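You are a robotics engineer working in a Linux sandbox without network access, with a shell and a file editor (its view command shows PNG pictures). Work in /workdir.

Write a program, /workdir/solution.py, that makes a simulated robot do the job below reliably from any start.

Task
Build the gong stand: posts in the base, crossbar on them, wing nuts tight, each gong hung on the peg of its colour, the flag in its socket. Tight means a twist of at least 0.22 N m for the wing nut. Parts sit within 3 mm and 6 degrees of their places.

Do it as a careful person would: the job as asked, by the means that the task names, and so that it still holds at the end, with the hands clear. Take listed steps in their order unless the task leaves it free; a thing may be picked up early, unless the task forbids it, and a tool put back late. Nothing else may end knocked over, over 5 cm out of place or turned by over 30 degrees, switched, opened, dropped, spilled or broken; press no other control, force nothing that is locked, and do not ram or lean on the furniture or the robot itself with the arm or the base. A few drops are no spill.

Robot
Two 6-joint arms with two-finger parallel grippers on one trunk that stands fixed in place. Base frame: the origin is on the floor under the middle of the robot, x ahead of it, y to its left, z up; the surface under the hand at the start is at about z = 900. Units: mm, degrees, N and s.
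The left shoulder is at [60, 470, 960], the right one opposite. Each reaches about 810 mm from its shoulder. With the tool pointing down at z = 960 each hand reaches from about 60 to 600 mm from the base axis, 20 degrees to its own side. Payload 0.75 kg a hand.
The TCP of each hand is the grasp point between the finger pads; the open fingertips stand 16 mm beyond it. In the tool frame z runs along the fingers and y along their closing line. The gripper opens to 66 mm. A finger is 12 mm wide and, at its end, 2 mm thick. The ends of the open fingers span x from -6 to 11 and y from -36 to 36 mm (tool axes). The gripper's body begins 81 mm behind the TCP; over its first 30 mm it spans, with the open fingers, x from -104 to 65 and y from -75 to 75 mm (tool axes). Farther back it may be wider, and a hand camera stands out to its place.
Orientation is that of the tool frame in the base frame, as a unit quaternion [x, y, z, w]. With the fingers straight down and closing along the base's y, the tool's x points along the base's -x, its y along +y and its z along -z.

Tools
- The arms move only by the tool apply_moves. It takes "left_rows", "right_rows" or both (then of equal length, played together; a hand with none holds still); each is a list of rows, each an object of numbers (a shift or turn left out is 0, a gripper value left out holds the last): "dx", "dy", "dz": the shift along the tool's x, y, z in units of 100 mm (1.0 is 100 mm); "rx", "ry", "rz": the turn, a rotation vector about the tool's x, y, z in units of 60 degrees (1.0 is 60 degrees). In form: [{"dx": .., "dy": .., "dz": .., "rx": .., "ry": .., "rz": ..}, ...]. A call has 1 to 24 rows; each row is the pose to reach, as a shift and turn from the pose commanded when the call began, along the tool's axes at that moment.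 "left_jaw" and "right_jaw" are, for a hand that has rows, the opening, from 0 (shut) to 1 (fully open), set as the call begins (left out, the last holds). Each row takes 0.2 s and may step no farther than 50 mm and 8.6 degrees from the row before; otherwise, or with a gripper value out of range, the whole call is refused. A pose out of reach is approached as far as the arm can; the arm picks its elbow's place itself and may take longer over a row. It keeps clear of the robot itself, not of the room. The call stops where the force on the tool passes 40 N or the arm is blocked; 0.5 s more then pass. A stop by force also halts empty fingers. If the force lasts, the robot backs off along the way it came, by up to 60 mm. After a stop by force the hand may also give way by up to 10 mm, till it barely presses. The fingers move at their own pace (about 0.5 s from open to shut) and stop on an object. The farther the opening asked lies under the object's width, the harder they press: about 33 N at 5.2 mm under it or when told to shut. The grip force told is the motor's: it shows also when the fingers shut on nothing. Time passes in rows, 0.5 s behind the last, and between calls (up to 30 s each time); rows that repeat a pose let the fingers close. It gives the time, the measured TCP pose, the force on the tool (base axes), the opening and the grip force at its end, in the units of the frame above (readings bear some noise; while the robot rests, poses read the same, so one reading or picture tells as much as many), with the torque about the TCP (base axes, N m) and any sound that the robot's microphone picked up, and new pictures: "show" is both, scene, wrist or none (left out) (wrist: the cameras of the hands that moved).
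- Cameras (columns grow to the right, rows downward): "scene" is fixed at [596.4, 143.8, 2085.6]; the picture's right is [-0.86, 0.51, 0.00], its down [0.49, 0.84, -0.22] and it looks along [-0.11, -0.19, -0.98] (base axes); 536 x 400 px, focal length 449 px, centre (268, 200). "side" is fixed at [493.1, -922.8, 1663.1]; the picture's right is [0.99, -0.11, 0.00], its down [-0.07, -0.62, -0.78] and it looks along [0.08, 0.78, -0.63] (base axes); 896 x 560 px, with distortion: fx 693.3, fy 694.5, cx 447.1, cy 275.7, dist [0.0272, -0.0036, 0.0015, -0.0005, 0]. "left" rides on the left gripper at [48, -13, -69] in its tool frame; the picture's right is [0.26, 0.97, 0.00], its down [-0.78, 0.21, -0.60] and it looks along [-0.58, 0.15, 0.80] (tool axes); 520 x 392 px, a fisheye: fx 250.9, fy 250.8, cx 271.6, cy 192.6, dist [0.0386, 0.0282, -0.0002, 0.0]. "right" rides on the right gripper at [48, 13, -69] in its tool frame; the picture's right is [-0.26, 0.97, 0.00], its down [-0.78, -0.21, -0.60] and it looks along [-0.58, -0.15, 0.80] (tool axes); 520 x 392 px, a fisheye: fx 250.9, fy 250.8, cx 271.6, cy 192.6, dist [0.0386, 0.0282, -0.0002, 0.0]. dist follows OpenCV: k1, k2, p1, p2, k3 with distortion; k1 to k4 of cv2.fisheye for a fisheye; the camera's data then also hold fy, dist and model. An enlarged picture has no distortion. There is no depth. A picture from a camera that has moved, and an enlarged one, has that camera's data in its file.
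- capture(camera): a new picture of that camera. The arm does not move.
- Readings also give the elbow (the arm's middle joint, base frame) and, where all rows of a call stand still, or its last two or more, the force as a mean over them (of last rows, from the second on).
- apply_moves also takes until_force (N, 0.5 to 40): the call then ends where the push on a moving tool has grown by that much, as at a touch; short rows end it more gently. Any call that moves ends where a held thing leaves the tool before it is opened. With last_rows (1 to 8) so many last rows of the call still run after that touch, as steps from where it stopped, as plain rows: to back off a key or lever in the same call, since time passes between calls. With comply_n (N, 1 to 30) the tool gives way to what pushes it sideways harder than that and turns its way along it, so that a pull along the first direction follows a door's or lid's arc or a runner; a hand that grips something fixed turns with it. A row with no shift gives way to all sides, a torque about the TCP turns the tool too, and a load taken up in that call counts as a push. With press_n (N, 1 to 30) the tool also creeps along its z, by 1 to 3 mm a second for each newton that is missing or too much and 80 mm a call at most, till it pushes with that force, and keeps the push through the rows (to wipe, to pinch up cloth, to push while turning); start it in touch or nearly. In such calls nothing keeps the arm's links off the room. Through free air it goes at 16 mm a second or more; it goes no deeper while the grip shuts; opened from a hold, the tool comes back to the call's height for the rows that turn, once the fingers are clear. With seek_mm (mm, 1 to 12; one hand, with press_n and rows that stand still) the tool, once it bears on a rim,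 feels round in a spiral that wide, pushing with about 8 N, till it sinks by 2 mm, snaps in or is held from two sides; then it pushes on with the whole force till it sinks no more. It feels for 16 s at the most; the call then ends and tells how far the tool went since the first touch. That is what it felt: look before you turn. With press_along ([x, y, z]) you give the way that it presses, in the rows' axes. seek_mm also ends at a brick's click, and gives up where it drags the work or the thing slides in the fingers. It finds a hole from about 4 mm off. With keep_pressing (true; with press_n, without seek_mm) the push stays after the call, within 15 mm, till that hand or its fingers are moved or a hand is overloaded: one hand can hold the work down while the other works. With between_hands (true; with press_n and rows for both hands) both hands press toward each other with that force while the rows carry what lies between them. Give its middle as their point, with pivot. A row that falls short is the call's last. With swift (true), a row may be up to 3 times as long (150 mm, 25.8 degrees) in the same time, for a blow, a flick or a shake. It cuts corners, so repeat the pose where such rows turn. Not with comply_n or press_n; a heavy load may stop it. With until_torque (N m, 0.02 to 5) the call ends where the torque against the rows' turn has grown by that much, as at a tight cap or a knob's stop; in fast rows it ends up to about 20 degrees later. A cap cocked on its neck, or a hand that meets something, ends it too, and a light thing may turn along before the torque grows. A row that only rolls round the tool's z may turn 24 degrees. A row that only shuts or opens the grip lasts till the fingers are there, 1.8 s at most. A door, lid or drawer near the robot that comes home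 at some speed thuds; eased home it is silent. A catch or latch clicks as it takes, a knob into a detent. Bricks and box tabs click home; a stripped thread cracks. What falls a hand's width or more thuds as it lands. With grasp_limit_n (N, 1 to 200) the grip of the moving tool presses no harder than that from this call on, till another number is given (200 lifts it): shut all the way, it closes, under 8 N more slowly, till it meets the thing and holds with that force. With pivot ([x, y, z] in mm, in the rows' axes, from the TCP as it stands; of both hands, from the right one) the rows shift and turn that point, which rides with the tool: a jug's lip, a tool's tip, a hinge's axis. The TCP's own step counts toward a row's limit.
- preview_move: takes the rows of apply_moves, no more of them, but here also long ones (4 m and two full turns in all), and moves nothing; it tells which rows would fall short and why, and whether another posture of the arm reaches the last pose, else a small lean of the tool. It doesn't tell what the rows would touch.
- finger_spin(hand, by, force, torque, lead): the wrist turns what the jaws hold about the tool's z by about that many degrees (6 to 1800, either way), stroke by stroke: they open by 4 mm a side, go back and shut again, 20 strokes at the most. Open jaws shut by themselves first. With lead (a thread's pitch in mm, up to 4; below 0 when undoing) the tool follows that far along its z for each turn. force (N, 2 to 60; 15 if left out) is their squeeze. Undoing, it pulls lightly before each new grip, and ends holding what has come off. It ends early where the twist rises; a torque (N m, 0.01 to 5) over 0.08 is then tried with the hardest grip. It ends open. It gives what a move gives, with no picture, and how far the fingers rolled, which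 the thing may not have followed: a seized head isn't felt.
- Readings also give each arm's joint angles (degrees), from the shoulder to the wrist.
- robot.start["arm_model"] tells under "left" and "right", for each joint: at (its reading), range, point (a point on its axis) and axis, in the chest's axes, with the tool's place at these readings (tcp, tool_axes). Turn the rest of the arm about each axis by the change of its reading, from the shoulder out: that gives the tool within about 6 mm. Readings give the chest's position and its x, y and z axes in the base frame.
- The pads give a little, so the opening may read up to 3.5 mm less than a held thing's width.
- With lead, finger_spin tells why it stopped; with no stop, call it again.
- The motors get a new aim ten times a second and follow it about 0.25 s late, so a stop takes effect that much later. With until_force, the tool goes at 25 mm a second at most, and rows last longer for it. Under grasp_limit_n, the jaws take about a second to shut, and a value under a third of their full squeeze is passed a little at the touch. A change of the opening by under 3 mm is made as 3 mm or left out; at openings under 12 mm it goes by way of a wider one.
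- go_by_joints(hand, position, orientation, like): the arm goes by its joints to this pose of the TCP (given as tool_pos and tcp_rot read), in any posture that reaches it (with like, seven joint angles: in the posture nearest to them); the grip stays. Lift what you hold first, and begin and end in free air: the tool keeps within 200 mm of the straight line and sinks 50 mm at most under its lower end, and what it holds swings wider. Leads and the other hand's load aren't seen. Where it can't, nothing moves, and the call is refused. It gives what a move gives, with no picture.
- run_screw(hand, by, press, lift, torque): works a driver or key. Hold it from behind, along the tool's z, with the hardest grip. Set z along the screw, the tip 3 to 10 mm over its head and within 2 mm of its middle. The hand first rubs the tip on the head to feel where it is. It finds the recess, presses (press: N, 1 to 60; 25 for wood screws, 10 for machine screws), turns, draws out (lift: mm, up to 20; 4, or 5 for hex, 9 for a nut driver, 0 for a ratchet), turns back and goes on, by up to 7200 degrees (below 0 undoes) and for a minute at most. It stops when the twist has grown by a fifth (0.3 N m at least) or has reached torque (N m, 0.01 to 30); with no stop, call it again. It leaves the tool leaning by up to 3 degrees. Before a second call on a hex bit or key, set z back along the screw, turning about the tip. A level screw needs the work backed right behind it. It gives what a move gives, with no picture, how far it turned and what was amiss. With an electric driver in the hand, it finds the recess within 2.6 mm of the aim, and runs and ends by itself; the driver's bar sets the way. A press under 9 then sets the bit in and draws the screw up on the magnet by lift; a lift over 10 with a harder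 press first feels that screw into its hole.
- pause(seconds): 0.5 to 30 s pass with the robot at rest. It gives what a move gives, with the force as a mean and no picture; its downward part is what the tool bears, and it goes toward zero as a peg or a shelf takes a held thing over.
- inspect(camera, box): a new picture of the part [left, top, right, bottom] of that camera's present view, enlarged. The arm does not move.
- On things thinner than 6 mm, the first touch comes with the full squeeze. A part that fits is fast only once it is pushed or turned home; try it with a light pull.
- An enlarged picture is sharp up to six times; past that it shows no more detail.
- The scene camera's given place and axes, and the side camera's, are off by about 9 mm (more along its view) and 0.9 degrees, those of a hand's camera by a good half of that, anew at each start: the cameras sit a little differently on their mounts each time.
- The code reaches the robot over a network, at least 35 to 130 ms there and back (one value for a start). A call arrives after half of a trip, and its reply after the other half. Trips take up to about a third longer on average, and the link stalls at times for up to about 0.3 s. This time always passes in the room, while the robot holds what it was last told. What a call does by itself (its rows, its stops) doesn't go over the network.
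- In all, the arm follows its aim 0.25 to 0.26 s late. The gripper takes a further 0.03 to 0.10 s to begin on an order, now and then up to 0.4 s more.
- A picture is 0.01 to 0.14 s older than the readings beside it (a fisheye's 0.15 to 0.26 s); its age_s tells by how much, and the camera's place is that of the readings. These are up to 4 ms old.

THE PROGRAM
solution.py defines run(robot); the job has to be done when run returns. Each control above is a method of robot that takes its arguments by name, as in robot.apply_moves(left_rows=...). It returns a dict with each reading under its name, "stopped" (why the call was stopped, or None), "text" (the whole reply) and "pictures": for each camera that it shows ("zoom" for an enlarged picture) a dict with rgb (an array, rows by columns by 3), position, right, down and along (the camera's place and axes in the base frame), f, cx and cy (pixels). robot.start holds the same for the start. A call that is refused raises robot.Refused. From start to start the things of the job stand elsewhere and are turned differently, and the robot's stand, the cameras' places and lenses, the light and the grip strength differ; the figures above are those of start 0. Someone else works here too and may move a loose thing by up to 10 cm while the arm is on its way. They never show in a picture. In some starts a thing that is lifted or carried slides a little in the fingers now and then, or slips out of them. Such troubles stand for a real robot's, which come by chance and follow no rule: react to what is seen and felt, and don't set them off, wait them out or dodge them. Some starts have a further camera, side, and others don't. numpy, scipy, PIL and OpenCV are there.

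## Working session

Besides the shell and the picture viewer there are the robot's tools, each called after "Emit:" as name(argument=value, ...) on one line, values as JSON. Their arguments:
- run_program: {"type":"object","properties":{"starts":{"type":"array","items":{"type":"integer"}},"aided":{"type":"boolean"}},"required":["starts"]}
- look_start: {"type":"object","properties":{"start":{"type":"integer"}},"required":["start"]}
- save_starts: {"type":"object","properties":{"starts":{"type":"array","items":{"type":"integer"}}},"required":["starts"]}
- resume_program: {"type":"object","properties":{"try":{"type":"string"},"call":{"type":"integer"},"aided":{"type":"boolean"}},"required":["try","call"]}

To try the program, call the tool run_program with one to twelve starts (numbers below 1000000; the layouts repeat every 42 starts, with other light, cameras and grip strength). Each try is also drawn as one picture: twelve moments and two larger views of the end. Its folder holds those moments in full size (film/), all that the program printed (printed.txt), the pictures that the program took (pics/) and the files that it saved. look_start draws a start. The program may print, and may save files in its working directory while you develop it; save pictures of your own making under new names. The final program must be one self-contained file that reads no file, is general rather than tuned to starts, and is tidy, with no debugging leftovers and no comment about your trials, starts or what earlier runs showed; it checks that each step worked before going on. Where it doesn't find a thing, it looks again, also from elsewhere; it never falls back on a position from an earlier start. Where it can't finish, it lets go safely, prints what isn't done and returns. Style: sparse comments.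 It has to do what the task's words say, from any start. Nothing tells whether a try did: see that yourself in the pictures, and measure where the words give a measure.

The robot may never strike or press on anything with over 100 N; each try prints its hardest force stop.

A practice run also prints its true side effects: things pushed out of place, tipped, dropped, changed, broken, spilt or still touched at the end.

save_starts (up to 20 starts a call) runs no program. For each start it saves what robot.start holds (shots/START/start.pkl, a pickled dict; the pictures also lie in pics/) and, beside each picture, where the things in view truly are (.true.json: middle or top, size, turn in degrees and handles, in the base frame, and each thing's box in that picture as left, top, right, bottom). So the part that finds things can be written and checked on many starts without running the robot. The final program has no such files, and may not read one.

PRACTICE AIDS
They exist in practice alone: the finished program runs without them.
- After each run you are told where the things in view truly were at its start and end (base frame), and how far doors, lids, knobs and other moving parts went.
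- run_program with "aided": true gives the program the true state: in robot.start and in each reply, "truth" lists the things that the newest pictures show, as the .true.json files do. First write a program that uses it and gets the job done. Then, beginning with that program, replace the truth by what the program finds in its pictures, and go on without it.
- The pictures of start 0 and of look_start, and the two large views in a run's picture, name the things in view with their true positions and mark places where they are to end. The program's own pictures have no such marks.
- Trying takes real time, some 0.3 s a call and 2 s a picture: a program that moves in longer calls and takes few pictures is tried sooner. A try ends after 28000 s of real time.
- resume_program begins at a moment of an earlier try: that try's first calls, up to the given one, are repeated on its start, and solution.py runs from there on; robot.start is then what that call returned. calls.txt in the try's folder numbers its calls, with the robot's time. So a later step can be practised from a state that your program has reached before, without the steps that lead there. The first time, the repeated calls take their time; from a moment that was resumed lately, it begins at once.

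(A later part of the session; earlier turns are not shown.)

```bash
cd /workdir; cat src/s55_survey.py src/s80_job.py dev/h.py dev/m1.py
```

```text
# ---------------------------------------------------------------- finding things from above

AREA = (150, 820), (-660, 600)


def top_view(world, camera):
    """The bench at a pixel to the millimetre, pieced together from enlarged pictures and turned to look straight down."""
    (x0, x1), (y0, y1) = AREA
    whole = world.picture(camera)
    x, y = np.meshgrid(np.arange(x0, x1), np.arange(y1, y0, -1))
    ground = np.dstack([x, y, np.full(x.shape, world.table)])
    uv = whole.pixels(ground)
    coarse, known = whole.sample(uv), whole.inside(uv, 0)
    total, weights = .01 * coarse, np.full(x.shape + (1,), .01, np.float32)
    size = np.array([whole.width, whole.height])
    tile = size * np.clip(whole.scale(ground.mean((0, 1))) * .85, 1 / 6, 1)
    low, high = uv[known].min(0), uv[known].max(0)
    corners = [np.linspace(a, max(a, b - t), int((b - a) / (.93 * t)) + 1) for a, b, t in zip(low, high, tile)]
    for corner in itertools.product(*corners) if camera == "scene" else ():
        corner = np.minimum(corner, size - tile - 1)
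        if ((uv > corner) & (uv < corner + tile)).all(-1)[:, 50:-70].sum() < 2000:
            continue
        reply = world.robot.inspect(camera=camera, box=np.r_[corner, corner + tile].round(1).tolist())
        view = View(reply["pictures"]["zoom"], whole.T)
        spot = view.pixels(ground)
        weight = np.clip(np.minimum(spot, (view.width, view.height) - spot - 1).min(-1), 0, 30)[..., None]
        fine, shown = view.sample(spot, view.rgb.astype(np.float32)), weight[..., 0] > 0
        total += weight * fine * np.median((coarse[shown] + 1) / (fine[shown] + 1), 0)
        weights += weight
    eye = whole.T[:3, 3]
    return View(dict(rgb=np.clip(total / weights, 1, 255) * known[..., None], f=eye[2] - world.table, position=eye,
                     cx=eye[0] - x0 + .5, cy=y1 - eye[1] + .5, right=X, down=-Y, along=-Z))


def disc(width):
    return cv2.getStructuringElement(cv2.MORPH_ELLIPSE, (width, width))


def painted(size, hulls):
    mask = np.zeros(size, np.uint8)
    for uv in hulls:
        cv2.fillConvexPoly(mask, cv2.convexHull(np.clip(uv, -5000, 5000).round().astype(np.int32)), 1)
    return mask


def strips(mask, step=8):
    """Rectangles (left, right, top, bottom) that cover a mask, closely on its left side."""
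    found = []
    for top in range(0, len(mask), step):
        ends = np.flatnonzero(np.diff(np.r_[0, mask[top:top + step].any(0), 0]))
        for left, right in ends.reshape(-1, 2):
            rows = top + np.flatnonzero(mask[top:top + step, left:right].any(1))
            old = next((r for r in found if r[3] == rows[0] and abs(r[4] - left) < 3 and abs(r[1] - right) < 40), None)
            if old:
                old[:4] = min(old[0], left), max(old[1], right), old[2], rows[-1] + 1
            else:
                found.append([left, right, rows[0], rows[-1] + 1, left])
    return [r[:4] for r in found]


class Survey:
    """What stands out from the bench's own colour in a view from above."""

    def __init__(self, world, camera="scene"):
        self.world, self.camera, self.picture = world, camera, top_view(world, camera)
        self.mount = inv(world.cameras[camera].W) @ self.picture.T
        image = self.picture.image + 1
        steep = np.linalg.norm([cv2.Sobel(np.log(image + 20), cv2.CV_32F, *d, scale=1 / 8) for d in ((1, 0), (0, 1))],
                               axis=0).max(2)
        grey = image.mean(2)
        plain = (cv2.blur(steep, (7, 7)) < .008) & (grey > .75 * np.percentile(grey[grey > 1.5], 90))
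        v, u = np.indices(grey.shape, np.float32) / 500
        terms = np.dstack([u ** i * v ** j for i in range(3) for j in range(3 - i)])
        ratio = image / np.median(image[plain], 0)
        for slack in (.15, .1, .06):
            bare = plain & (np.abs(ratio - 1).max(2) < slack)
            few = bare[::5, ::5]
            ratio = image / np.maximum(terms @ np.linalg.lstsq(terms[::5, ::5][few], image[::5, ::5][few], None)[0], 30)
        self.ratio, level = ratio, ratio.mean(2)
        bare = cv2.morphologyEx(bare.astype(np.uint8), cv2.MORPH_OPEN, np.ones((21, 21)))
        self.bench = painted(grey.shape, [np.argwhere(bare)[:, ::-1]]) if bare.any() else bare
        self.paints = {"odd": np.max([np.abs(level - 1) / .2 - .9, np.ptp(ratio, axis=2) / level / .07 - .7,
                                      steep / .03 - .5], 0),
                       "dark": (.65 - ratio.max(2)) / .15,
                       "wood": (ratio[..., 0] - ratio[..., 2]) / level / .2 - 1}

    @property
    def view(self):
        self.picture.T = self.world.cameras[self.camera].W @ self.mount
        return self.picture

    def ground(self, uv, height=0.0):
        """The spot on the bench under what a pixel shows at that height."""
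        view, table = self.view, self.world.table
        eye, ray = view.T[:3, 3], view.T[:3, :3] @ np.r_[(uv - view.centre) / view.focal, 1]
        return np.r_[(eye + ray * (table + height - eye[2]) / ray[2])[:2], table]

    def covered(self, placed):
        return painted(self.bench.shape, [self.view.pixels(at(T, hull)) for shape, T in placed for hull in shape.hulls])

    def guesses(self, thing, others):
        """Resting poses whose silhouette matches a patch of the thing's paint, the best first."""
        kind = thing.kind
        cell, step = int(np.clip(kind.size / 60, 2, 4)), int(np.clip(900 / kind.size, 3, 15))
        like = np.clip(self.paints[kind.paint], 0, 1) * self.bench
        like = np.where(cv2.dilate(self.covered(others), disc(5)), .25, like).astype(np.float32)
        like = cv2.resize(like, None, fx=1 / cell, fy=1 / cell, interpolation=cv2.INTER_AREA)
        poses, half = [pose(R=rot(Z, a)) @ rest for rest in kind.rests for a in range(0, 360, step)], kind.size / 2 + 16
        scores = []
        for T in poses:
            body = painted(2 * [2 * int(half / cell) + 1],
                           [at(T, hull)[:, :2] * (1, -1) / cell + int(half / cell) for hull in kind.shape.hulls])
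            rim = cv2.dilate(body, disc(2 * (13 // cell) + 1)) - cv2.dilate(body, disc(2 * (4 // cell) + 1))
            score = cv2.filter2D(like, -1, body / body.sum() - rim / rim.sum(), borderType=cv2.BORDER_CONSTANT)
            scores.append(score.astype(np.float16))
        scores = np.array(scores)
        best = scores.max(0).astype(np.float32)
        peaks = np.argwhere((best >= cv2.dilate(best, disc(15))) & (best > max(.25, .5 * best.max())))
        shifts = box_points(*2 * [range(-6, 7, 2)], [0], [0], [0], [-step / 3, 0, step / 3])
        found = []
        for v, u in sorted(peaks, key=lambda p: -best[tuple(p)])[:6]:
            near = scores[:, max(v - 2, 0):v + 3, max(u - 2, 0):u + 3].reshape(len(poses), -1).max(1)
            for k in np.argsort(-near)[:40]:
                if near[k] < best[v, u] - .2:
                    break
                spot = self.ground((np.array([u, v]) + .5) * cell - .5, at(poses[k], kind.centre)[2])
                W = shifted(poses[k], spot)
                line = Outline(self.view, [(kind.shape, W)], others, spot)
                if line.weight.sum() > 14:
                    marks = line.scores(shifts, 2)
                    found.append((marks.max() + near[k] / 2, twist(shifts[marks.argmax()], spot) @ W))
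        distinct = []
        for _, W in sorted(found, key=lambda row: -row[0]):
            if all(np.abs(untwist(W @ inv(V), V[:3, 3])).max() > 12 for V in distinct):
                distinct.append(W)
        return distinct

    def fit(self, thing, W, others, sigmas=(3, 3, 6, 1, 1, 4)):
        pivot = at(W, thing.kind.centre)
        fit = Fit(self.view, [(thing.kind.shape, W)], np.diag(np.square(sigmas)), pivot, others)
        return fit.quality, twist(fit.d, pivot) @ W

    def find(self, thing):
        """Looks for a thing lying on the bench, and believes it where a closer picture agrees."""
        world, before = self.world, thing.W
        riders = [other for other in world.things if other.found and other.rides_on(thing)]
        for rider in riders:
            rider.found = False
        others = world.screens(self.camera)
        fits = [self.fit(thing, W, others) for W in self.guesses(thing, others)[:6]]
        for rider in riders:
            rider.found = rider is not thing
        for quality, W in sorted(fits, key=lambda row: -row[0])[:3]:
            twins = [other for other in world.things if other.found and other.kind is thing.kind]
            if quality < .45 or thing.found or any(norm(at(W, thing.kind.centre) - twin.centre) < 14 for twin in twins):
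                continue
            if thing.kind.paint != "odd" and W[:3, 0] @ before[:3, 0] < 0:
                W = W @ pose(R=rot(Z, 180))
            thing.put(W, (2, 2, 6, 1, 1, 2), world.cameras[self.camera], pose(at(W, thing.kind.centre)))
            thing.attach(None)
            world.rest_on_table(thing)
            thing.found = bool(world.look(self.camera, [thing])[0])
        if thing.found:
            world.clutter = [b for b in world.clutter if b[1][:2].max() > 35 or thing.kind.cloud.gaps(thing.W, [b])[0] > 3]
        return thing.found

    def match_colours(self, patches):
        """The colour of each of six patches, given as solids, no colour twice."""
        seen = [self.ratio[painted(self.bench.shape, [self.view.pixels(points)]) > 0] for points in patches]
        hues = unit(TINTS)
        misses = [np.percentile(np.linalg.norm(unit(pixels)[:, None] - hues, axis=2), 20, axis=0) for pixels in seen]
        return [COLOURS[k] for k in linear_sum_assignment(np.square(misses))[1]]

    def outline(self):
        rim = cv2.convexHull(cv2.findNonZero(self.bench))[:, 0]
        return half_spaces(np.array([self.ground(uv)[:2] for uv in rim]))

    def clutter(self):
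        """Boxes round all else on the bench, in storeys that stay within its silhouette; what is broad may be tall."""
        world, view = self.world, self.view
        own, bench = cv2.dilate(self.covered(world.screens(self.camera)), disc(25)), cv2.erode(self.bench, disc(9))
        odd = ((self.paints["odd"] > .6) & (own == 0) & (bench > 0)).astype(np.uint8)
        odd = cv2.morphologyEx(cv2.morphologyEx(odd, cv2.MORPH_CLOSE, disc(9)), cv2.MORPH_OPEN, disc(5))
        broad, maybe = cv2.dilate(cv2.morphologyEx(odd, cv2.MORPH_OPEN, disc(91)), disc(9)), odd | own | 1 - bench
        boxes, floors = [], (0, 25, 62, 110, 170)
        for low, high in zip(floors, floors[1:]):
            zoom = view.focal[0] / (view.focal[0] - low)
            lift = np.c_[zoom * np.eye(2), (1 - zoom) * view.centre]
            odd = odd & cv2.warpAffine(maybe, lift, odd.shape[::-1], flags=cv2.WARP_INVERSE_MAP, borderValue=1)
            for left, right, top, bottom in strips(odd if high < 100 else cv2.dilate(odd & broad, disc(int(high / 9)))):
                a, b = self.ground((left, bottom)), self.ground((right, top))
                boxes.append(box((a[0], b[0]), (a[1], b[1]), (world.table, world.table + high)))
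        return boxes
# ---------------------------------------------------------------- the job

def clear_view(world):
    for arm in world.arms:
        if not arm.held:
            park(arm)


def locate(world, thing, survey=None):
    """Finds a thing on the bench, from above or else with a hand's camera."""
    last = thing.centre if norm(thing.W[:3, 3]) else None
    if (survey or Survey(world)).find(thing):
        return
    spots = [np.array([x, y, world.table]) for x in (340, 500) for y in (-380, -130, 130, 380)]
    for spot in spots if last is None else [np.r_[last[:2], world.table]] + sorted(spots, key=lambda p: norm(p - last)):
        arm = min((arm for arm in world.arms if not arm.held), key=lambda arm: norm(spot - arm.stand[:3, 3]))
        try:
            go(arm, vantage(arm, spot[None], (280, 400), lambda ways, _: -10 * ways[:, 2]))
        except NoWay:
            continue
        if Survey(world, arm.name).find(thing):
            return
    raise Trouble("the %s is nowhere to be seen" % thing.name)


def fill_holders(world, survey):
    """Believes the posts, the flag and the gongs into their holders, as the pictures show them."""
    holder, things = world.post_holder, (*world.posts, world.flag)
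    layouts = [[pose(R=rot(Z, a)) @ pose((x, 0, 5)) for x in (-50, 0, 50)] for a in (0, 180)]
    view = world.picture("scene", at(holder.W, box_points((-90, 90), (-20, 20), (0, 140))))
    fits = [Fit(view, [(thing.kind.shape, holder.W @ T) for thing, T in zip(things, layout)],
                np.diag([2, 2, 2, .5, .5, .5]), holder.centre, world.screens("scene")) for layout in layouts]
    for thing, T in zip(things, layouts[int(fits[1].quality > fits[0].quality)]):
        thing.put(holder.W @ T, (.5, .5, .3, 1.5, 1.5, 3), holder)
        thing.found = True
    holder = world.gong_holder
    plates = [at(holder.W @ T, box_points((-9, 9), (-2, 2), (15, 55))) for T in GONG_SLOTS]
    for colour, T in zip(survey.match_colours(plates), GONG_SLOTS):
        world.gongs[colour].put(holder.W @ T, (.5, .3, .2, 1, .3, .7), holder)
        world.gongs[colour].found = True


def get_ready(world):
    world.clutter = [box((200, 1200), (-900, 900), (world.table, world.table + 160))]
    for arm in world.arms:
        arm.go_by_joints(arm.q - (0, 3, 0, 0, 0, 0))
    clear_view(world)
    survey = Survey(world)
    world.rim = survey.outline()
    for thing in (world.base, world.gong_holder, world.post_holder):
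        locate(world, thing, survey)
    fill_holders(world, survey)
    locate(world, world.bar, survey)
    collars = [at(world.bar.W, box_points((x - 4, x + 4), (-18, -11), (10, 13))) for x in PEGS]
    world.pegs = dict(zip(survey.match_colours(collars), PEGS))
    world.clutter = survey.clutter()
    for arm, holder in zip(world.arms, sorted((world.gong_holder, world.post_holder), key=lambda h: -h.centre[1])):
        front = world.base.centre - 40 * X
        middle = (front + holder.centre) / 2
        calibrate(arm, [middle, front, holder.centre, middle, front, middle])
        park(arm)
    for nut in world.nuts:
        locate(world, nut, survey)
    world.rim, world.clutter = survey.outline(), survey.clutter()


def refind(world, thing):
    """Looks for a thing that isn't where it was thought to be; what it stood in may have been moved with it."""
    clear_view(world)
    carrier = thing
    while isinstance(carrier.parent, Thing):
        carrier = carrier.parent
    if carrier is not thing:
        if not world.sight(carrier, ("scene",)):
            locate(world, carrier)
        if second_look(world, thing):
            return
    thing.mounted = False
    locate(world, thing)


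def second_look(world, thing):
    arm = min((arm for arm in world.arms if not arm.held), key=lambda arm: norm(thing.centre - arm.stand[:3, 3]))
    go(arm, vantage(arm, at(thing.W, thing.kind.points[::7]), (170, 300), lambda ways, _: 5 * (ways[:, 2] - .5) ** 2))
    return world.sight(thing, (arm.name, "scene"))


def shed(arm):
    """Empties a hand whose hold can't be trusted, low over a free spot if something is still in it."""
    world, thing = arm.world, arm.held
    if arm.width > 2:
        arm.grip = arm.grip._replace(width=arm.width)
        boxes, inside = world.fixed_boxes(), inv(arm.W) @ thing.W
        spots, cramped = free_spots(world, thing, boxes)
        for spot in spots[np.argsort(cramped + np.linalg.norm(spots[:, :3, 3] - arm.W[:3, 3], axis=1) / 30)[:60]]:
            W = pose(spot[:3, 3], frame(unit(spot[:3, 3] - arm.stand[:3, 3]) - 2 * Z, arm.W[:3, 1]))
            W[2, 3] += world.table + 6 - min(at(W @ inside, thing.kind.points)[:, 2].min(), W[2, 3] - 25)
            found = holds(arm, [W @ inside], 30 * Z, [arm.grip._replace(T=inv(inside))], boxes, PLAY)
            if found:
                go(arm, arm.nearest(shifted(W, 30 * Z), found[0].q))
                arm.line(W, 6)
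                break
    thing.found = False
    let_go(arm, 30)


def persist(world, step, tries=6):
    """Does a step, finding again what was moved or has fallen; gives the reason if it can't."""
    reason = None
    for _ in range(tries):
        try:
            if isinstance(reason, Slipped) and reason.arm.held:
                thing = reason.arm.held
                shed(reason.arm)
                reason = Lost(thing)
            if isinstance(reason, Lost):
                refind(world, reason.thing)
            step()
            return None
        except Trouble as trouble:
            world.report(trouble)
            reason = trouble
    return reason


def steps_of(world):
    (left, right), do = world.posts, functools.partial
    nuts = sorted(world.nuts, key=lambda nut: -nut.centre[1])
    colours = sorted(COLOURS, key=lambda colour: world.gongs[colour].centre[0])
    return ([("a post in the base", do(set_post, world, post, x)) for post, x in ((left, -SPAN), (right, SPAN))]
            + [("the crossbar on the posts", do(lay_bar, world))]
            + [("a wing nut on its stud", do(start_nut, world, nut, post)) for nut, post in zip(nuts, world.posts)]
            + [("a wing nut tight", do(tighten, world, nut, post)) for nut, post in zip(nuts, world.posts)]
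            + [("the %s gong on its peg" % colour, do(hang_gong, world, colour)) for colour in colours]
            + [("the flag in its socket", do(set_flag, world))])
# ---- dev harness
import resource, pickle, io, time, sys, glob, traceback
np.set_printoptions(precision=2,suppress=True,linewidth=200)
T0=time.time(); LOGF=[]
def log(*a):
    LOGF.append('[%d %.0f/%.0f] '%(NCALL[0],SIMT[0],time.time()-T0)+' '.join(str(np.round(x,2)) if isinstance(x,(np.ndarray,float)) else str(x) for x in a))
    open('log.txt','a').write(LOGF[-1]+'\n')
NCALL=[0]; SIMT=[0]; TRUTH={}
class Counting:
    def __init__(s,r): s.r=r; s.start=r.start; s.Refused=r.Refused
    def __getattr__(s,n):
        def f(**k):
            r=getattr(s.r,n)(**k); NCALL[0]+=1
            if r.get('stopped'): log('STOP',n,r['stopped'])
            if 'sound' in r or 'ound' in r.get('text',''): log('SOUND',r.get('sound'),[l for l in r['text'].split('\n') if 'ound' in l])
            if 't' in r: SIMT[0]=r['t']
            if r.get('truth'): TRUTH['last']=r['truth']
            return r
        return f
NPIC=[0]
def _note(self,view,camera,thing,placed,others,fit):
    NPIC[0]+=1; name=getattr(thing,'name','fingers').replace(' ','_')
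    im=view.rgb[:,:,::-1].copy()
    for d,col in((np.zeros(6),(0,0,255)),(fit.d,(0,255,0))):
        for p in fit.outline(view,d).uv[::1 if col[1] else 2]: cv2.circle(im,tuple(int(x*16) for x in p),10,col,-1,cv2.LINE_AA,4)
    ids={id(t.kind.shape):i for i,t in enumerate(self.things)}; ids.update({id(FINGERS[1]):'f1',id(FINGERS[-1]):'f-1',id(HAND_SHAPE):'h',id(FOREARM_SHAPE):'a',id(OWN_HAND_SHAPE):'o'})
    pickle.dump(dict(call=NCALL[0],camera=camera,name=name,T=view.T,focal=view.focal,centre=view.centre,dist=view.dist,placed=[(ids[id(a)],b) for a,b in placed],others=[(ids[id(a)],b) for a,b in others],cov=fit.root@fit.root.T,pivot=fit.pivot,d=fit.d,q=fit.quality,sup=fit.support,sum=int(view.rgb.sum())),open('fits.pkl','ab'))
    cv2.putText(im,'%.2f'%fit.quality,(4,30),0,.5,(0,255,255),1)
    cv2.imwrite('f%04d_%s_%s.jpg'%(NCALL[0],camera,name),im,[1,75])
    log('  fit',camera,name,'q %.2f sup %d'%(fit.quality,fit.support),fit.d.round(1),'sd',np.sqrt(np.diag(fit.root@fit.root.T)).round(1))
World.note=_note
class _P(pickle.Pickler):
    def persistent_id(s,o):
        if isinstance(o,Counting): return ('robot',)
        if isinstance(o,Kind): return ('kind',s.kinds[id(o)])
        if isinstance(o,type) and globals().get(o.__name__) is o and o.__module__==World.__module__: return ('cls',o.__name__)
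    def reducer_override(s,o):
        if type(o).__module__==World.__module__ and not isinstance(o,(type,tuple)) and hasattr(o,'__dict__') and not callable(o):
            return object.__new__,(type(o),),o.__dict__
        if isinstance(o,(Grip,Hold)): return type(o),tuple(o)
        return NotImplemented
def checkpoint(w,tag,extra=None):
    f=open('ck_%s.pkl'%tag,'wb'); p=_P(f); p.kinds={id(t.kind):i for i,t in enumerate(w.things)}
    for v in w.whole.values(): v.maps={}
    p.dump((w,NCALL[0],extra)); f.close(); log('CHECKPOINT',tag,'call',NCALL[0],'rss',resource.getrusage(0).ru_maxrss//1000)
def restore(robot,path):
    class Rb: start=pickle.load(open('/workdir/shots/0/start.pkl','rb'))
    kinds=[t.kind for t in World(Rb).things]
    class U(pickle.Unpickler):
        def persistent_load(s,i): return robot if i[0]=='robot' else kinds[i[1]] if i[0]=='kind' else globals()[i[1]]
    w,NCALL[0],extra=U(open(path,'rb')).load(); return w,extra
GONG_SLOT=dict(white=(0,-38),yellow=(58,38),orange=(-58,38),red=(-58,-38),green=(0,38),blue=(58,-38))
def from_truth(w,T):
    g=lambda n:[t for t in T if t['name']==n]
    def put(th,t,z=900,sg=(2,2,.1,.05,.05,1.5)):
        R=rot(Z,t['yaw']); c=np.array(t['centre'])-R@th.kind.centre; c[2]=z
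        th.put(pose(c,R),sg); th.found=True
    b=dict(g('gong stand base')[0]); b['yaw']=b['yaw']%180-180; put(w.base,b); put(w.bar,g('crossbar')[0])
    ps=g('square post'); fl=g('wind flag')[0]; ps.sort(key=lambda t:-norm(np.subtract(t['centre'],fl['centre'])))
    put(w.post_holder,ps[1])
    t=g('white gong')[0]; put(w.gong_holder,dict(yaw=t['yaw'],centre=t['centre']+rot(Z,t['yaw'])@(0,38,0)))
    for p,x in zip(w.posts,(-50,0)): p.put(w.post_holder.W@pose((x,0,5)),(.5,.5,.2,.7,.7,1.5),w.post_holder); p.found=True
    w.flag.put(w.post_holder.W@pose((50,0,4.7)),(.4,.4,.3,2,2,4),w.post_holder); w.flag.found=True
    for c,th in w.gongs.items(): th.put(w.gong_holder.W@pose((*GONG_SLOT[c],5)),(.5,.3,.2,1,.3,.7),w.gong_holder); th.found=True
    for n,t in zip(w.nuts,g('wing nut')):
        W=pose((*t['centre'][:2],908.5),rot(Z,t['yaw'])@rot(X,90))@pose((0,0,-11.5)); n.put(W,(2,.1,2,1,3,6)); n.found=True
    w.front=w.bar.centre[0]-30
def guarded(f):
    def run(robot):
        try: f(Counting(robot))
        except Exception: log(traceback.format_exc()); print(traceback.format_exc()[-900:])
        print('calls',NCALL[0],'real %.0f'%(time.time()-T0))
    return run
def snap(w,tag,points,cam='side',margin=30):
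    p=w.robot.start['pictures'].get(cam) if 'pictures' in w.robot.start else None
    v=w.whole[cam]; uv=v.pixels(np.reshape(points,(-1,3))); c=uv.mean(0); h=np.ptp(uv,axis=0).max()/2+margin*v.scale(np.reshape(points,(-1,3))[0])
    b=np.clip([c[0]-h*1.6,c[1]-h,c[0]+h*1.6,c[1]+h],0,[v.width,v.height]*2)
    r=w.robot.inspect(camera=cam,box=b.tolist()); cv2.imwrite('s%04d_%s.jpg'%(NCALL[0],tag),r['pictures']['zoom']['rgb'][:,:,::-1])
def tr(name):
    return [(t['centre'],t['yaw']) for t in TRUTH.get('last',[]) if name in t['name']]
_send=Arm.send
def _send2(self,aims,jaw=None,**how):
    r=_send(self,aims,jaw,**how)
    open('moves.txt','a').write(' '.join(map(str,[NCALL[0],self.side,*self.aim.round(3),*self.q.round(3),*self.wrench,*self.way.round(2),*self.bias.round(3),self.width]))+'\n')
    return r
Arm.send=_send2

def _report(self,t):
    tb=traceback.extract_tb(t.__traceback__); log('TROUBLE',type(t).__name__,t,'<'.join(f.name for f in tb[:0:-1]))
World.report=_report
def _wrap(name,owner=None):
    f=getattr(owner,name) if owner else globals()[name]
    def g(*a,**k):
        t=time.time(); r=f(*a,**k)
        if name=='plan': log('plan %.1fs'%(time.time()-t),a[1].name,*[(h.arm.name,round(float(h.cost),1),h.grip.T[:3,2].round(1),h.grip.T[:3,3].round()) for h in r])
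        elif owner is Seat: log('seat',name,a[1:] if name=='hover' else '',a[0].misses().ravel().round(1),a[0].arm.wrench[:3])
        elif name=='pull_tight': log(name,*r,a[0].width,a[0].wrench)
        elif name=='close_on': log('closed',a[0].name,a[1].name,a[0].width,a[2].width)
        else: log(name,'%.1fs'%(time.time()-t),*[getattr(x,'name','') for x in a])
        return r
    setattr(owner,name,g) if owner else globals().__setitem__(name,g)
for _n in ('plan','close_on','pass_to','put_down','shed','pull_tight','refind','draw_near','locate','calibrate'): _wrap(_n)
for _n in ('hover','touched','release','watch'): _wrap(_n,Seat)

_tv=top_view
def top_view(w,c):
    v=_tv(w,c); cv2.imwrite('top%04d.jpg'%NCALL[0],v.rgb[:,:,::-1]); pickle.dump(dict(rgb=v.rgb,f=v.focal[0],position=v.T[:3,3],cx=v.centre[0]+.5,cy=v.centre[1]+.5,right=X,down=-Y,along=-Z),open('top%04d.pkl'%NCALL[0],'wb')); return v
def order_of(w,x):
    return x
@guarded
def run(robot):
    w=World(robot); get_ready(w)
    log(*[(th.name,th.centre[:2].round().tolist()) for th in w.things],w.pegs)
    for k,(name,step) in enumerate(steps_of(w)):
        checkpoint(w,str(k))
        why=persist(w,step)
        log('STEP',k,name,why or 'done')
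        if why: print('not done',name,why); break
    checkpoint(w,'end')
    clear_view(w)
    print('troubles',sum('TROUBLE' in l for l in LOGF),'sim',SIMT[0])
```

```bash
cd /workdir; cat src/s60_handle.py
```

```text
# ---------------------------------------------------------------- looking, picking and passing

Hold = collections.namedtuple("Hold", "cost arm grip q W")
COST = operator.itemgetter(0)


def joint_cost(a, b):
    return np.abs(a - b) @ (1, 1, 1, .5, .5, .3) / 100


def park(arm):
    q = np.array([25.0 * arm.side, -14, 96, 0, 95, 0])
    if np.abs(arm.q - q).max() > 4:
        arm.travel(q)


def go(arm, q):
    """Travels there; the other arm makes room if it has to."""
    other = arm.world.other(arm)
    if not other.held and arm.gaps(q, other.boxes(), arm.width, arm.load())[0] < 14:
        park(other)
    try:
        arm.travel(q)
    except NoWay:
        if other.held:
            raise
        park(other)
        arm.travel(q)


def vantage(arm, points, distances, cost_of, keep_off=(), count=4000):
    """A posture from which the arm's camera sees the points; cost_of rates ways from them to the camera and joints."""
    world, point = arm.world, points.mean(0)
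    ways = unit(RNG.normal(size=(count, 3)) + unit(arm.stand[:3, 3] + 400 * Z - point))
    sight = unit(np.array([-.2, .06 * arm.side, 1]) + RNG.normal(size=(count, 3)) * .08)
    spin = RNG.normal(size=(count, 3))
    bases = [np.stack([z, unit(np.cross(z, y)), unit(np.cross(z, np.cross(z, y)))], -1)
             for z, y in ((-ways, spin), (sight, Y))]
    W = np.tile(np.eye(4), (count, 1, 1))
    W[:, :3, :3] = bases[0] @ bases[1].swapaxes(1, 2)
    eyes = point + ways * RNG.uniform(*distances, (count, 1))
    W[:, :3, 3] = eyes - W[:, :3, :3] @ arm.camera.T[:3, 3]
    both, margin = arm.solve(W)
    k, branch = np.nonzero((margin > 3) & (W[:, 0, 3, None] > 190))
    q = both[k, branch]
    cost = cost_of(ways[k], q) + joint_cost(q, arm.q)
    boxes, screens = world.boxes(arm) + list(keep_off), world.screens(arm.name)
    screens = [(shape, T) for shape, T in screens if norm(T[:3, 3] - arm.W[:3, 3]) > 40]
    order = np.argsort(cost)[:300]
    best, least = None, np.inf
    for i in order[arm.gaps(q[order], boxes, arm.width, arm.load()) > 14][:25]:
        hidden = np.any([shape.hides(at(inv(T), eyes[k[i]]), at(inv(T), points), -1) for shape, T in screens], 0)
        if cost[i] + 10 * hidden.mean() < least:
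            best, least = q[i], cost[i] + 10 * hidden.mean()
    if best is None:
        raise NoWay("no place for the %s camera" % arm.name)
    return best


def calibrate(arm, marks):
    """Learns how the camera sits and how the joints' zeros are off, from views of things that stand still."""
    world, shots, doubt = arm.world, [], arm.world.beliefs.cov.copy()
    still = world.base, world.bar, world.gong_holder, world.post_holder
    for mark in marks:
        def cost_of(ways, q):
            fresh = [np.linalg.norm((q - seen) * (1, 1, 1, 1, 1, .4), axis=1) for seen, _, _ in shots]
            return 30 * np.maximum(.6 - ways[:, 2], 0) - np.min(fresh + [np.full(len(q), 100)], 0) / 20

        go(arm, vantage(arm, mark[None], (200, 300), cost_of))
        view = world.picture(arm.name)
        shots.append((arm.q, arm.reply, view))
        world.observe(view, arm.name, arm.tool, slack=(.3, .1))
        world.observe(view, arm.name, *still, slack=(3, 1), least=.45)
    # The first round only finds the way; the second starts from its result with all doubt restored.
    world.beliefs.cov = doubt
    for _, reply, view in shots:
        arm.take_readings(reply)
        world.observe(view, arm.name, arm.tool, slack=(.3, .1), least=.6)
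        for thing in still:
            world.observe(view, arm.name, thing, least=.6)
        view.maps.clear()


def reaches(arm, tools, way, back=40):
    """The arm's joints at tool poses, backed off from them and moved along the way; and how awkward that is."""
    moved = tools.copy()
    moved[..., :3, 3] += way
    both, margin = arm.solve(np.stack([tools, backed(tools, back), moved], -3))
    margin, both = np.minimum(margin.min(-2), 40 - np.ptp(both, axis=-3).max(-1)), both.swapaxes(-2, -3)
    cost = 12 / (1 + np.abs(margin) / 4) + joint_cost(both[..., 0, :], arm.q) / 2
    return both, np.where(margin > 0, cost, np.inf)


def holds(arm, poses, way, grips, boxes, play, suits=lambda W: 0):
    """The grips with which an arm can have a thing at one of the poses, move it along the way, and come or go empty."""
    if not grips:
        return []
    both, costs = reaches(arm, np.array(poses) @ np.array([grip.T for grip in grips])[:, None], way)
    both = both.reshape(len(grips), -1, 3, 6)
    costs = (costs + np.array([suits(W) for W in poses])[:, None]).reshape(len(grips), -1)
    widths, found = np.array([grip.width for grip in grips]), {}
    for rank, choice in enumerate(costs.argsort(1).T[:16]):
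        wanted = np.isfinite(costs[np.arange(len(grips)), choice]) & [rank < 3 or k not in found for k in range(len(grips))]
        for width in set(widths[wanted]):
            i = np.flatnonzero(wanted & (widths == width))
            gap = np.full(len(i), np.inf)
            for mix, room in (((1, 0, 0), play), ((.7, .3, 0), play), ((0, 1, 0), play), ((0, 0, 1), 0)):
                free = gap > .5
                gap[free] = np.minimum(gap[free], arm.gaps(mix @ both[i[free], choice[i[free]]], boxes, width + room))
            for k, g in zip(i[gap > .5], gap[gap > .5]):
                hold = Hold(costs[k, choice[k]] + 14 / (1 + g) + grips[k].cost, arm, grips[k], both[k, choice[k], 0],
                            poses[choice[k] // 2])
                found[k] = min(hold, found.get(k, hold), key=COST)
    return sorted(found.values(), key=COST)


def can_share(kind, a, b):
    """Whether two hands can hold a thing at once, the second coming in and the first going off."""
    if a.T[:3, 2] @ b.T[:3, 2] > .3:
        return False
    return (hand_cloud(round(b.width + PLAY)).gaps([backed(b.T, d) for d in (0, 20, 45)],
                                                   placed_boxes(hand_boxes(a.width), a.T)).min() > 1.5
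            and hand_cloud(round(a.width + PLAY)).gaps([backed(a.T, d) for d in (0, 20, 45)],
                                                       placed_boxes(hand_boxes(b.width), b.T)).min() > 1.5)


def meeting(thing, giver, given, taker, taken, boxes, count=600):
    """Joints of both arms for passing a thing low over the bench, or None."""
    world = giver.world
    across = unit(given.T[:3, 2] - taken.T[:3, 2])
    R = (Rotation.from_rotvec(RNG.normal(size=(count, 3)) * .45).as_matrix() @ frame(-giver.side * Y, X)
         @ turns(2, RNG.uniform(0, 360, count)) @ frame(across, RNG.normal(size=3)).T)
    spot = world.base.centre + RNG.uniform((-170, -130, 60), (10, 130, 290), (count, 3))
    W = np.tile(np.eye(4), (count, 1, 1))
    W[:, :3, :3], W[:, :3, 3] = R, spot - R @ thing.kind.centre
    cost, joints = (spot[:, 2] - world.table) / 60 + np.maximum(80 - world.inland(spot), 0) / 15, []
    for arm, grip in ((giver, given), (taker, taken)):
        both, costs = reaches(arm, W @ grip.T, 5 * Z, 60)
        cost = cost + costs.min(1)
        joints.append(both[np.arange(count), costs.argmin(1)])
    for order in np.array_split(np.argsort(cost)[:np.isfinite(cost).sum()], 6):
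        order = order[thing.kind.cloud.gaps(W[order], boxes) > 14]
        for arm, grip, q in ((giver, given, joints[0]), (taker, taken, joints[1])):
            for k in (0, 1):
                order = order[arm.gaps(q[order, k], boxes, grip.width + PLAY) > 12]
        if len(order):
            return joints[0][order[0], 0], joints[1][order[0], 0]
    return None


def free_spots(world, thing, boxes, count=2500):
    """Poses in which a thing could lie on the bench, and how cramped it is there."""
    spots = RNG.uniform((230, -330, world.table + 2), (world.base.centre[0] + 60, 330, world.table + 2), (count, 3))
    poses = np.tile(np.eye(4), (count, 1, 1))
    poses[:, :3, :3], poses[:, :3, 3] = turns(2, RNG.uniform(0, 360, count)), spots
    poses = poses @ thing.kind.rests[0]
    room = np.min([box_distance(at(inv(T), spots), half) for T, half in boxes[1:]] + [world.inland(spots) - 15], 0)
    good = np.flatnonzero(room > 12)
    good = good[thing.kind.cloud.gaps(poses[good], boxes[1:]) > 8]
    return poses[good], np.maximum(60 - room[good], 0) / 3


def relay(world, thing, starts, ends, boxes):
    """A first hold, and one to lay the thing down so that it can be taken up in a grip that ends the job."""
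    poses, cramped = free_spots(world, thing, boxes)
    groups, total = [], cramped
    for group in (starts, ends):
        group = [h for h in group if len(poses) and
                 hand_cloud(round(h.grip.width + PLAY)).gaps(poses[0] @ h.grip.T, boxes[:1])[0] > 2][:24]
        if not group:
            return None
        total = total + np.min([h.cost + reaches(h.arm, poses @ h.grip.T, 30 * Z)[1].min(1) for h in group], 0)
        groups.append(group)
    options = []
    for k in np.argsort(total)[:min(40, np.isfinite(total).sum())]:
        downs, ups = ([(h.cost + there.cost, h, there) for arm in world.arms for there in
                       holds(arm, [poses[k]], 30 * Z, [h.grip for h in group if h.arm is arm], boxes, PLAY)
                       for h in group if h.arm is arm and h.grip is there.grip] for group in groups)
        options += [(cost + min(map(COST, ups)) + cramped[k], a, b) for cost, a, b in downs if ups]
        if len(options) > 8:
            break
    return min(options, key=COST)[1:] if options else None


def plan(world, thing, goals, way, lift, suits):
    """The hold of a thing where it is now, and the next: at a goal, in the other hand or on a free spot."""
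    boxes, kind = world.fixed_boxes([thing]), thing.kind
    holder = next((arm for arm in world.arms if arm.held is thing), None)
    if holder:
        starts = [Hold(0.0, holder, Grip(inv(thing.W) @ holder.W, holder.grip.width), holder.q, thing.W)]
    else:
        starts = sorted((h for arm in world.arms for h in holds(arm, [thing.W], lift, kind.grips, boxes, PLAY)), key=COST)
    ends = sorted((h for arm in world.arms for h in
                   holds(arm, goals, way, kind.grips + [h.grip for h in starts if arm is holder], boxes, 6, suits)), key=COST)
    chains = [(a.cost + b.cost - a.grip.cost, a, b) for a in starts for b in ends if a.arm is b.arm and a.grip is b.grip]
    passable = kind.size > 50
    chains += [(a.cost + b.cost + 25, a, b) for a in starts for b in ends
               if passable and a.arm is not b.arm and a.grip.T[:3, 2] @ b.grip.T[:3, 2] < .3]
    for _, a, b in sorted(chains, key=COST)[:1500]:
        if a.arm is b.arm or can_share(kind, a.grip, b.grip) and meeting(thing, a.arm, a.grip, b.arm, b.grip, boxes):
            return a, b
    for a, b in sorted(itertools.product(starts[:8], ends[:8]), key=lambda pair: pair[0].cost + pair[1].cost):
        helper = world.other(a.arm)
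        for grip in kind.grips if a.arm is b.arm and passable else ():
            if (grip.cost < 10 and can_share(kind, a.grip, grip) and can_share(kind, grip, b.grip)
                    and meeting(thing, a.arm, a.grip, helper, grip, boxes)
                    and meeting(thing, helper, grip, b.arm, b.grip, boxes)):
                return a, Hold(0.0, helper, grip, None, None)
    found = relay(world, thing, starts, ends, boxes)
    if not found:
        raise Trouble("no grip brings the %s to its place" % thing.name)
    return found


def close_on(arm, thing, grip):
    """Comes the last way in, shuts the fingers and checks that the thing is between them."""
    world = arm.world
    arm.line(backed(thing.W @ grip.T, 22))
    arm.settle(backed(thing.W @ grip.T, 22), 1.5)
    if world.look(arm.name, [thing])[0] is False:
        arm.line(backed(arm.W, 30))
        raise Lost(thing)
    W = thing.W @ grip.T
    arm.line(W, 6)
    arm.settle(W, .9, tries=4)
    arm.set_jaw(0)
    if not -grip.yields < arm.width - grip.width < 2.5:
        arm.set_jaw(grip.width + PLAY)
        arm.line(backed(arm.W, 40))
        raise Lost(thing)
    arm.grip = grip._replace(width=arm.width)


def reach_for(hold, thing):
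    arm, grip = hold.arm, hold.grip
    arm.set_jaw(grip.width + PLAY)
    go(arm, arm.nearest(backed(thing.W @ grip.T, 40), hold.q))
    if not any(arm.world.look(arm.name, [thing], slack=(2, 3))):
        raise Lost(thing)
    close_on(arm, thing, grip)


def take_over(arm, thing):
    """From now on the thing rides in this hand, centred between its pads."""
    pinch = arm.W @ pose((4.5, 0, 10))
    thing.attach(arm.tool)
    thing.loosen((.4, 1, .4, 2, 1.5, 2), pinch)
    rest = arm.W @ inv(arm.grip.T)
    arm.world.beliefs.tell(Marker(thing, inv(rest) @ pinch), arm.tool, pinch, (9, .3, 9, 2.5, 30, 2.5))
    arm.held, thing.mounted = thing, False


def pick(hold, thing, lift):
    arm, support = hold.arm, thing.parent
    reach_for(hold, thing)
    take_over(arm, thing)
    arm.line(shifted(arm.W, lift), 6, touching=True)
    if support:
        support.loosen((1, 1, 0, 0, 0, .7))
    check_held(arm)


def check_held(arm):
    """Measures anew how the thing sits in the fingers, as it may have slid."""
    world, thing = arm.world, arm.held
    for slide in (1.5, 4, 8):
        thing.loosen(slide * np.array([1, .05, 1, .3, 2, .3]), arm.W @ pose((4.5, 0, 10)))
        if world.look(arm.name, [thing])[0] is not False:
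            return
    if not world.look("scene", [thing])[0]:
        raise Slipped(arm)


def let_go(arm, clear=45):
    thing, arm.held = arm.held, None
    if thing.parent is arm.tool:
        thing.attach(None)
    arm.set_jaw(arm.width + 10)
    arm.line(backed(arm.W, clear))


def put_down(hold):
    arm = hold.arm
    thing, world = arm.held, arm.world
    go(arm, arm.nearest(shifted(hold.W, 30 * Z) @ inv(thing.W) @ arm.W, hold.q))
    check_held(arm)
    W = hold.W @ inv(thing.W) @ arm.W
    arm.line(W, 6)
    arm.settle(W, 1.2, tries=3)
    let_go(arm)
    thing.loosen((2, 2, 2, 4, 4, 4), pose(thing.centre))
    world.rest_on_table(thing)
    if not world.look(arm.name, [thing])[0]:
        raise Lost(thing)


def pass_to(taker, grip, thing):
    world = taker.world
    giver = world.other(taker)
    given = giver.grip._replace(T=inv(thing.W) @ giver.W)
    joints = meeting(thing, giver, given, taker, grip, world.fixed_boxes(), 3000)
    if not joints:
        raise Trouble("no room to pass the %s" % thing.name)
    if taker.gaps(taker.q, giver.boxes(joints[0]), taker.width)[0] < 14:
        park(taker)
    go(giver, joints[0])
    check_held(giver)
    taker.set_jaw(grip.width + PLAY)
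    taker.travel(taker.nearest(backed(thing.W @ grip.T, 60), joints[1]))
    world.look(taker.name, [thing], slack=(2, 2))
    try:
        close_on(taker, thing, grip)
    except Lost:
        raise Trouble("the %s hand missed the %s" % (taker.name, thing.name))
    take_over(taker, thing)
    let_go(giver, 55)
    check_held(taker)


def bring(world, thing, goals, way, lift, suits=lambda W: 0):
    """Gets a thing into a hand that can put it at one of the goals; returns that hold."""
    for _ in range(7):
        now, then = plan(world, thing, goals, way, lift, suits)
        if now.arm.held is not thing:
            pick(now, thing, lift)
        elif then.arm is not now.arm:
            pass_to(then.arm, then.grip, thing)
        elif any(then.W is goal for goal in goals):
            return then
        else:
            put_down(then)
    raise Trouble("the %s can't be brought to its place" % thing.name)
```

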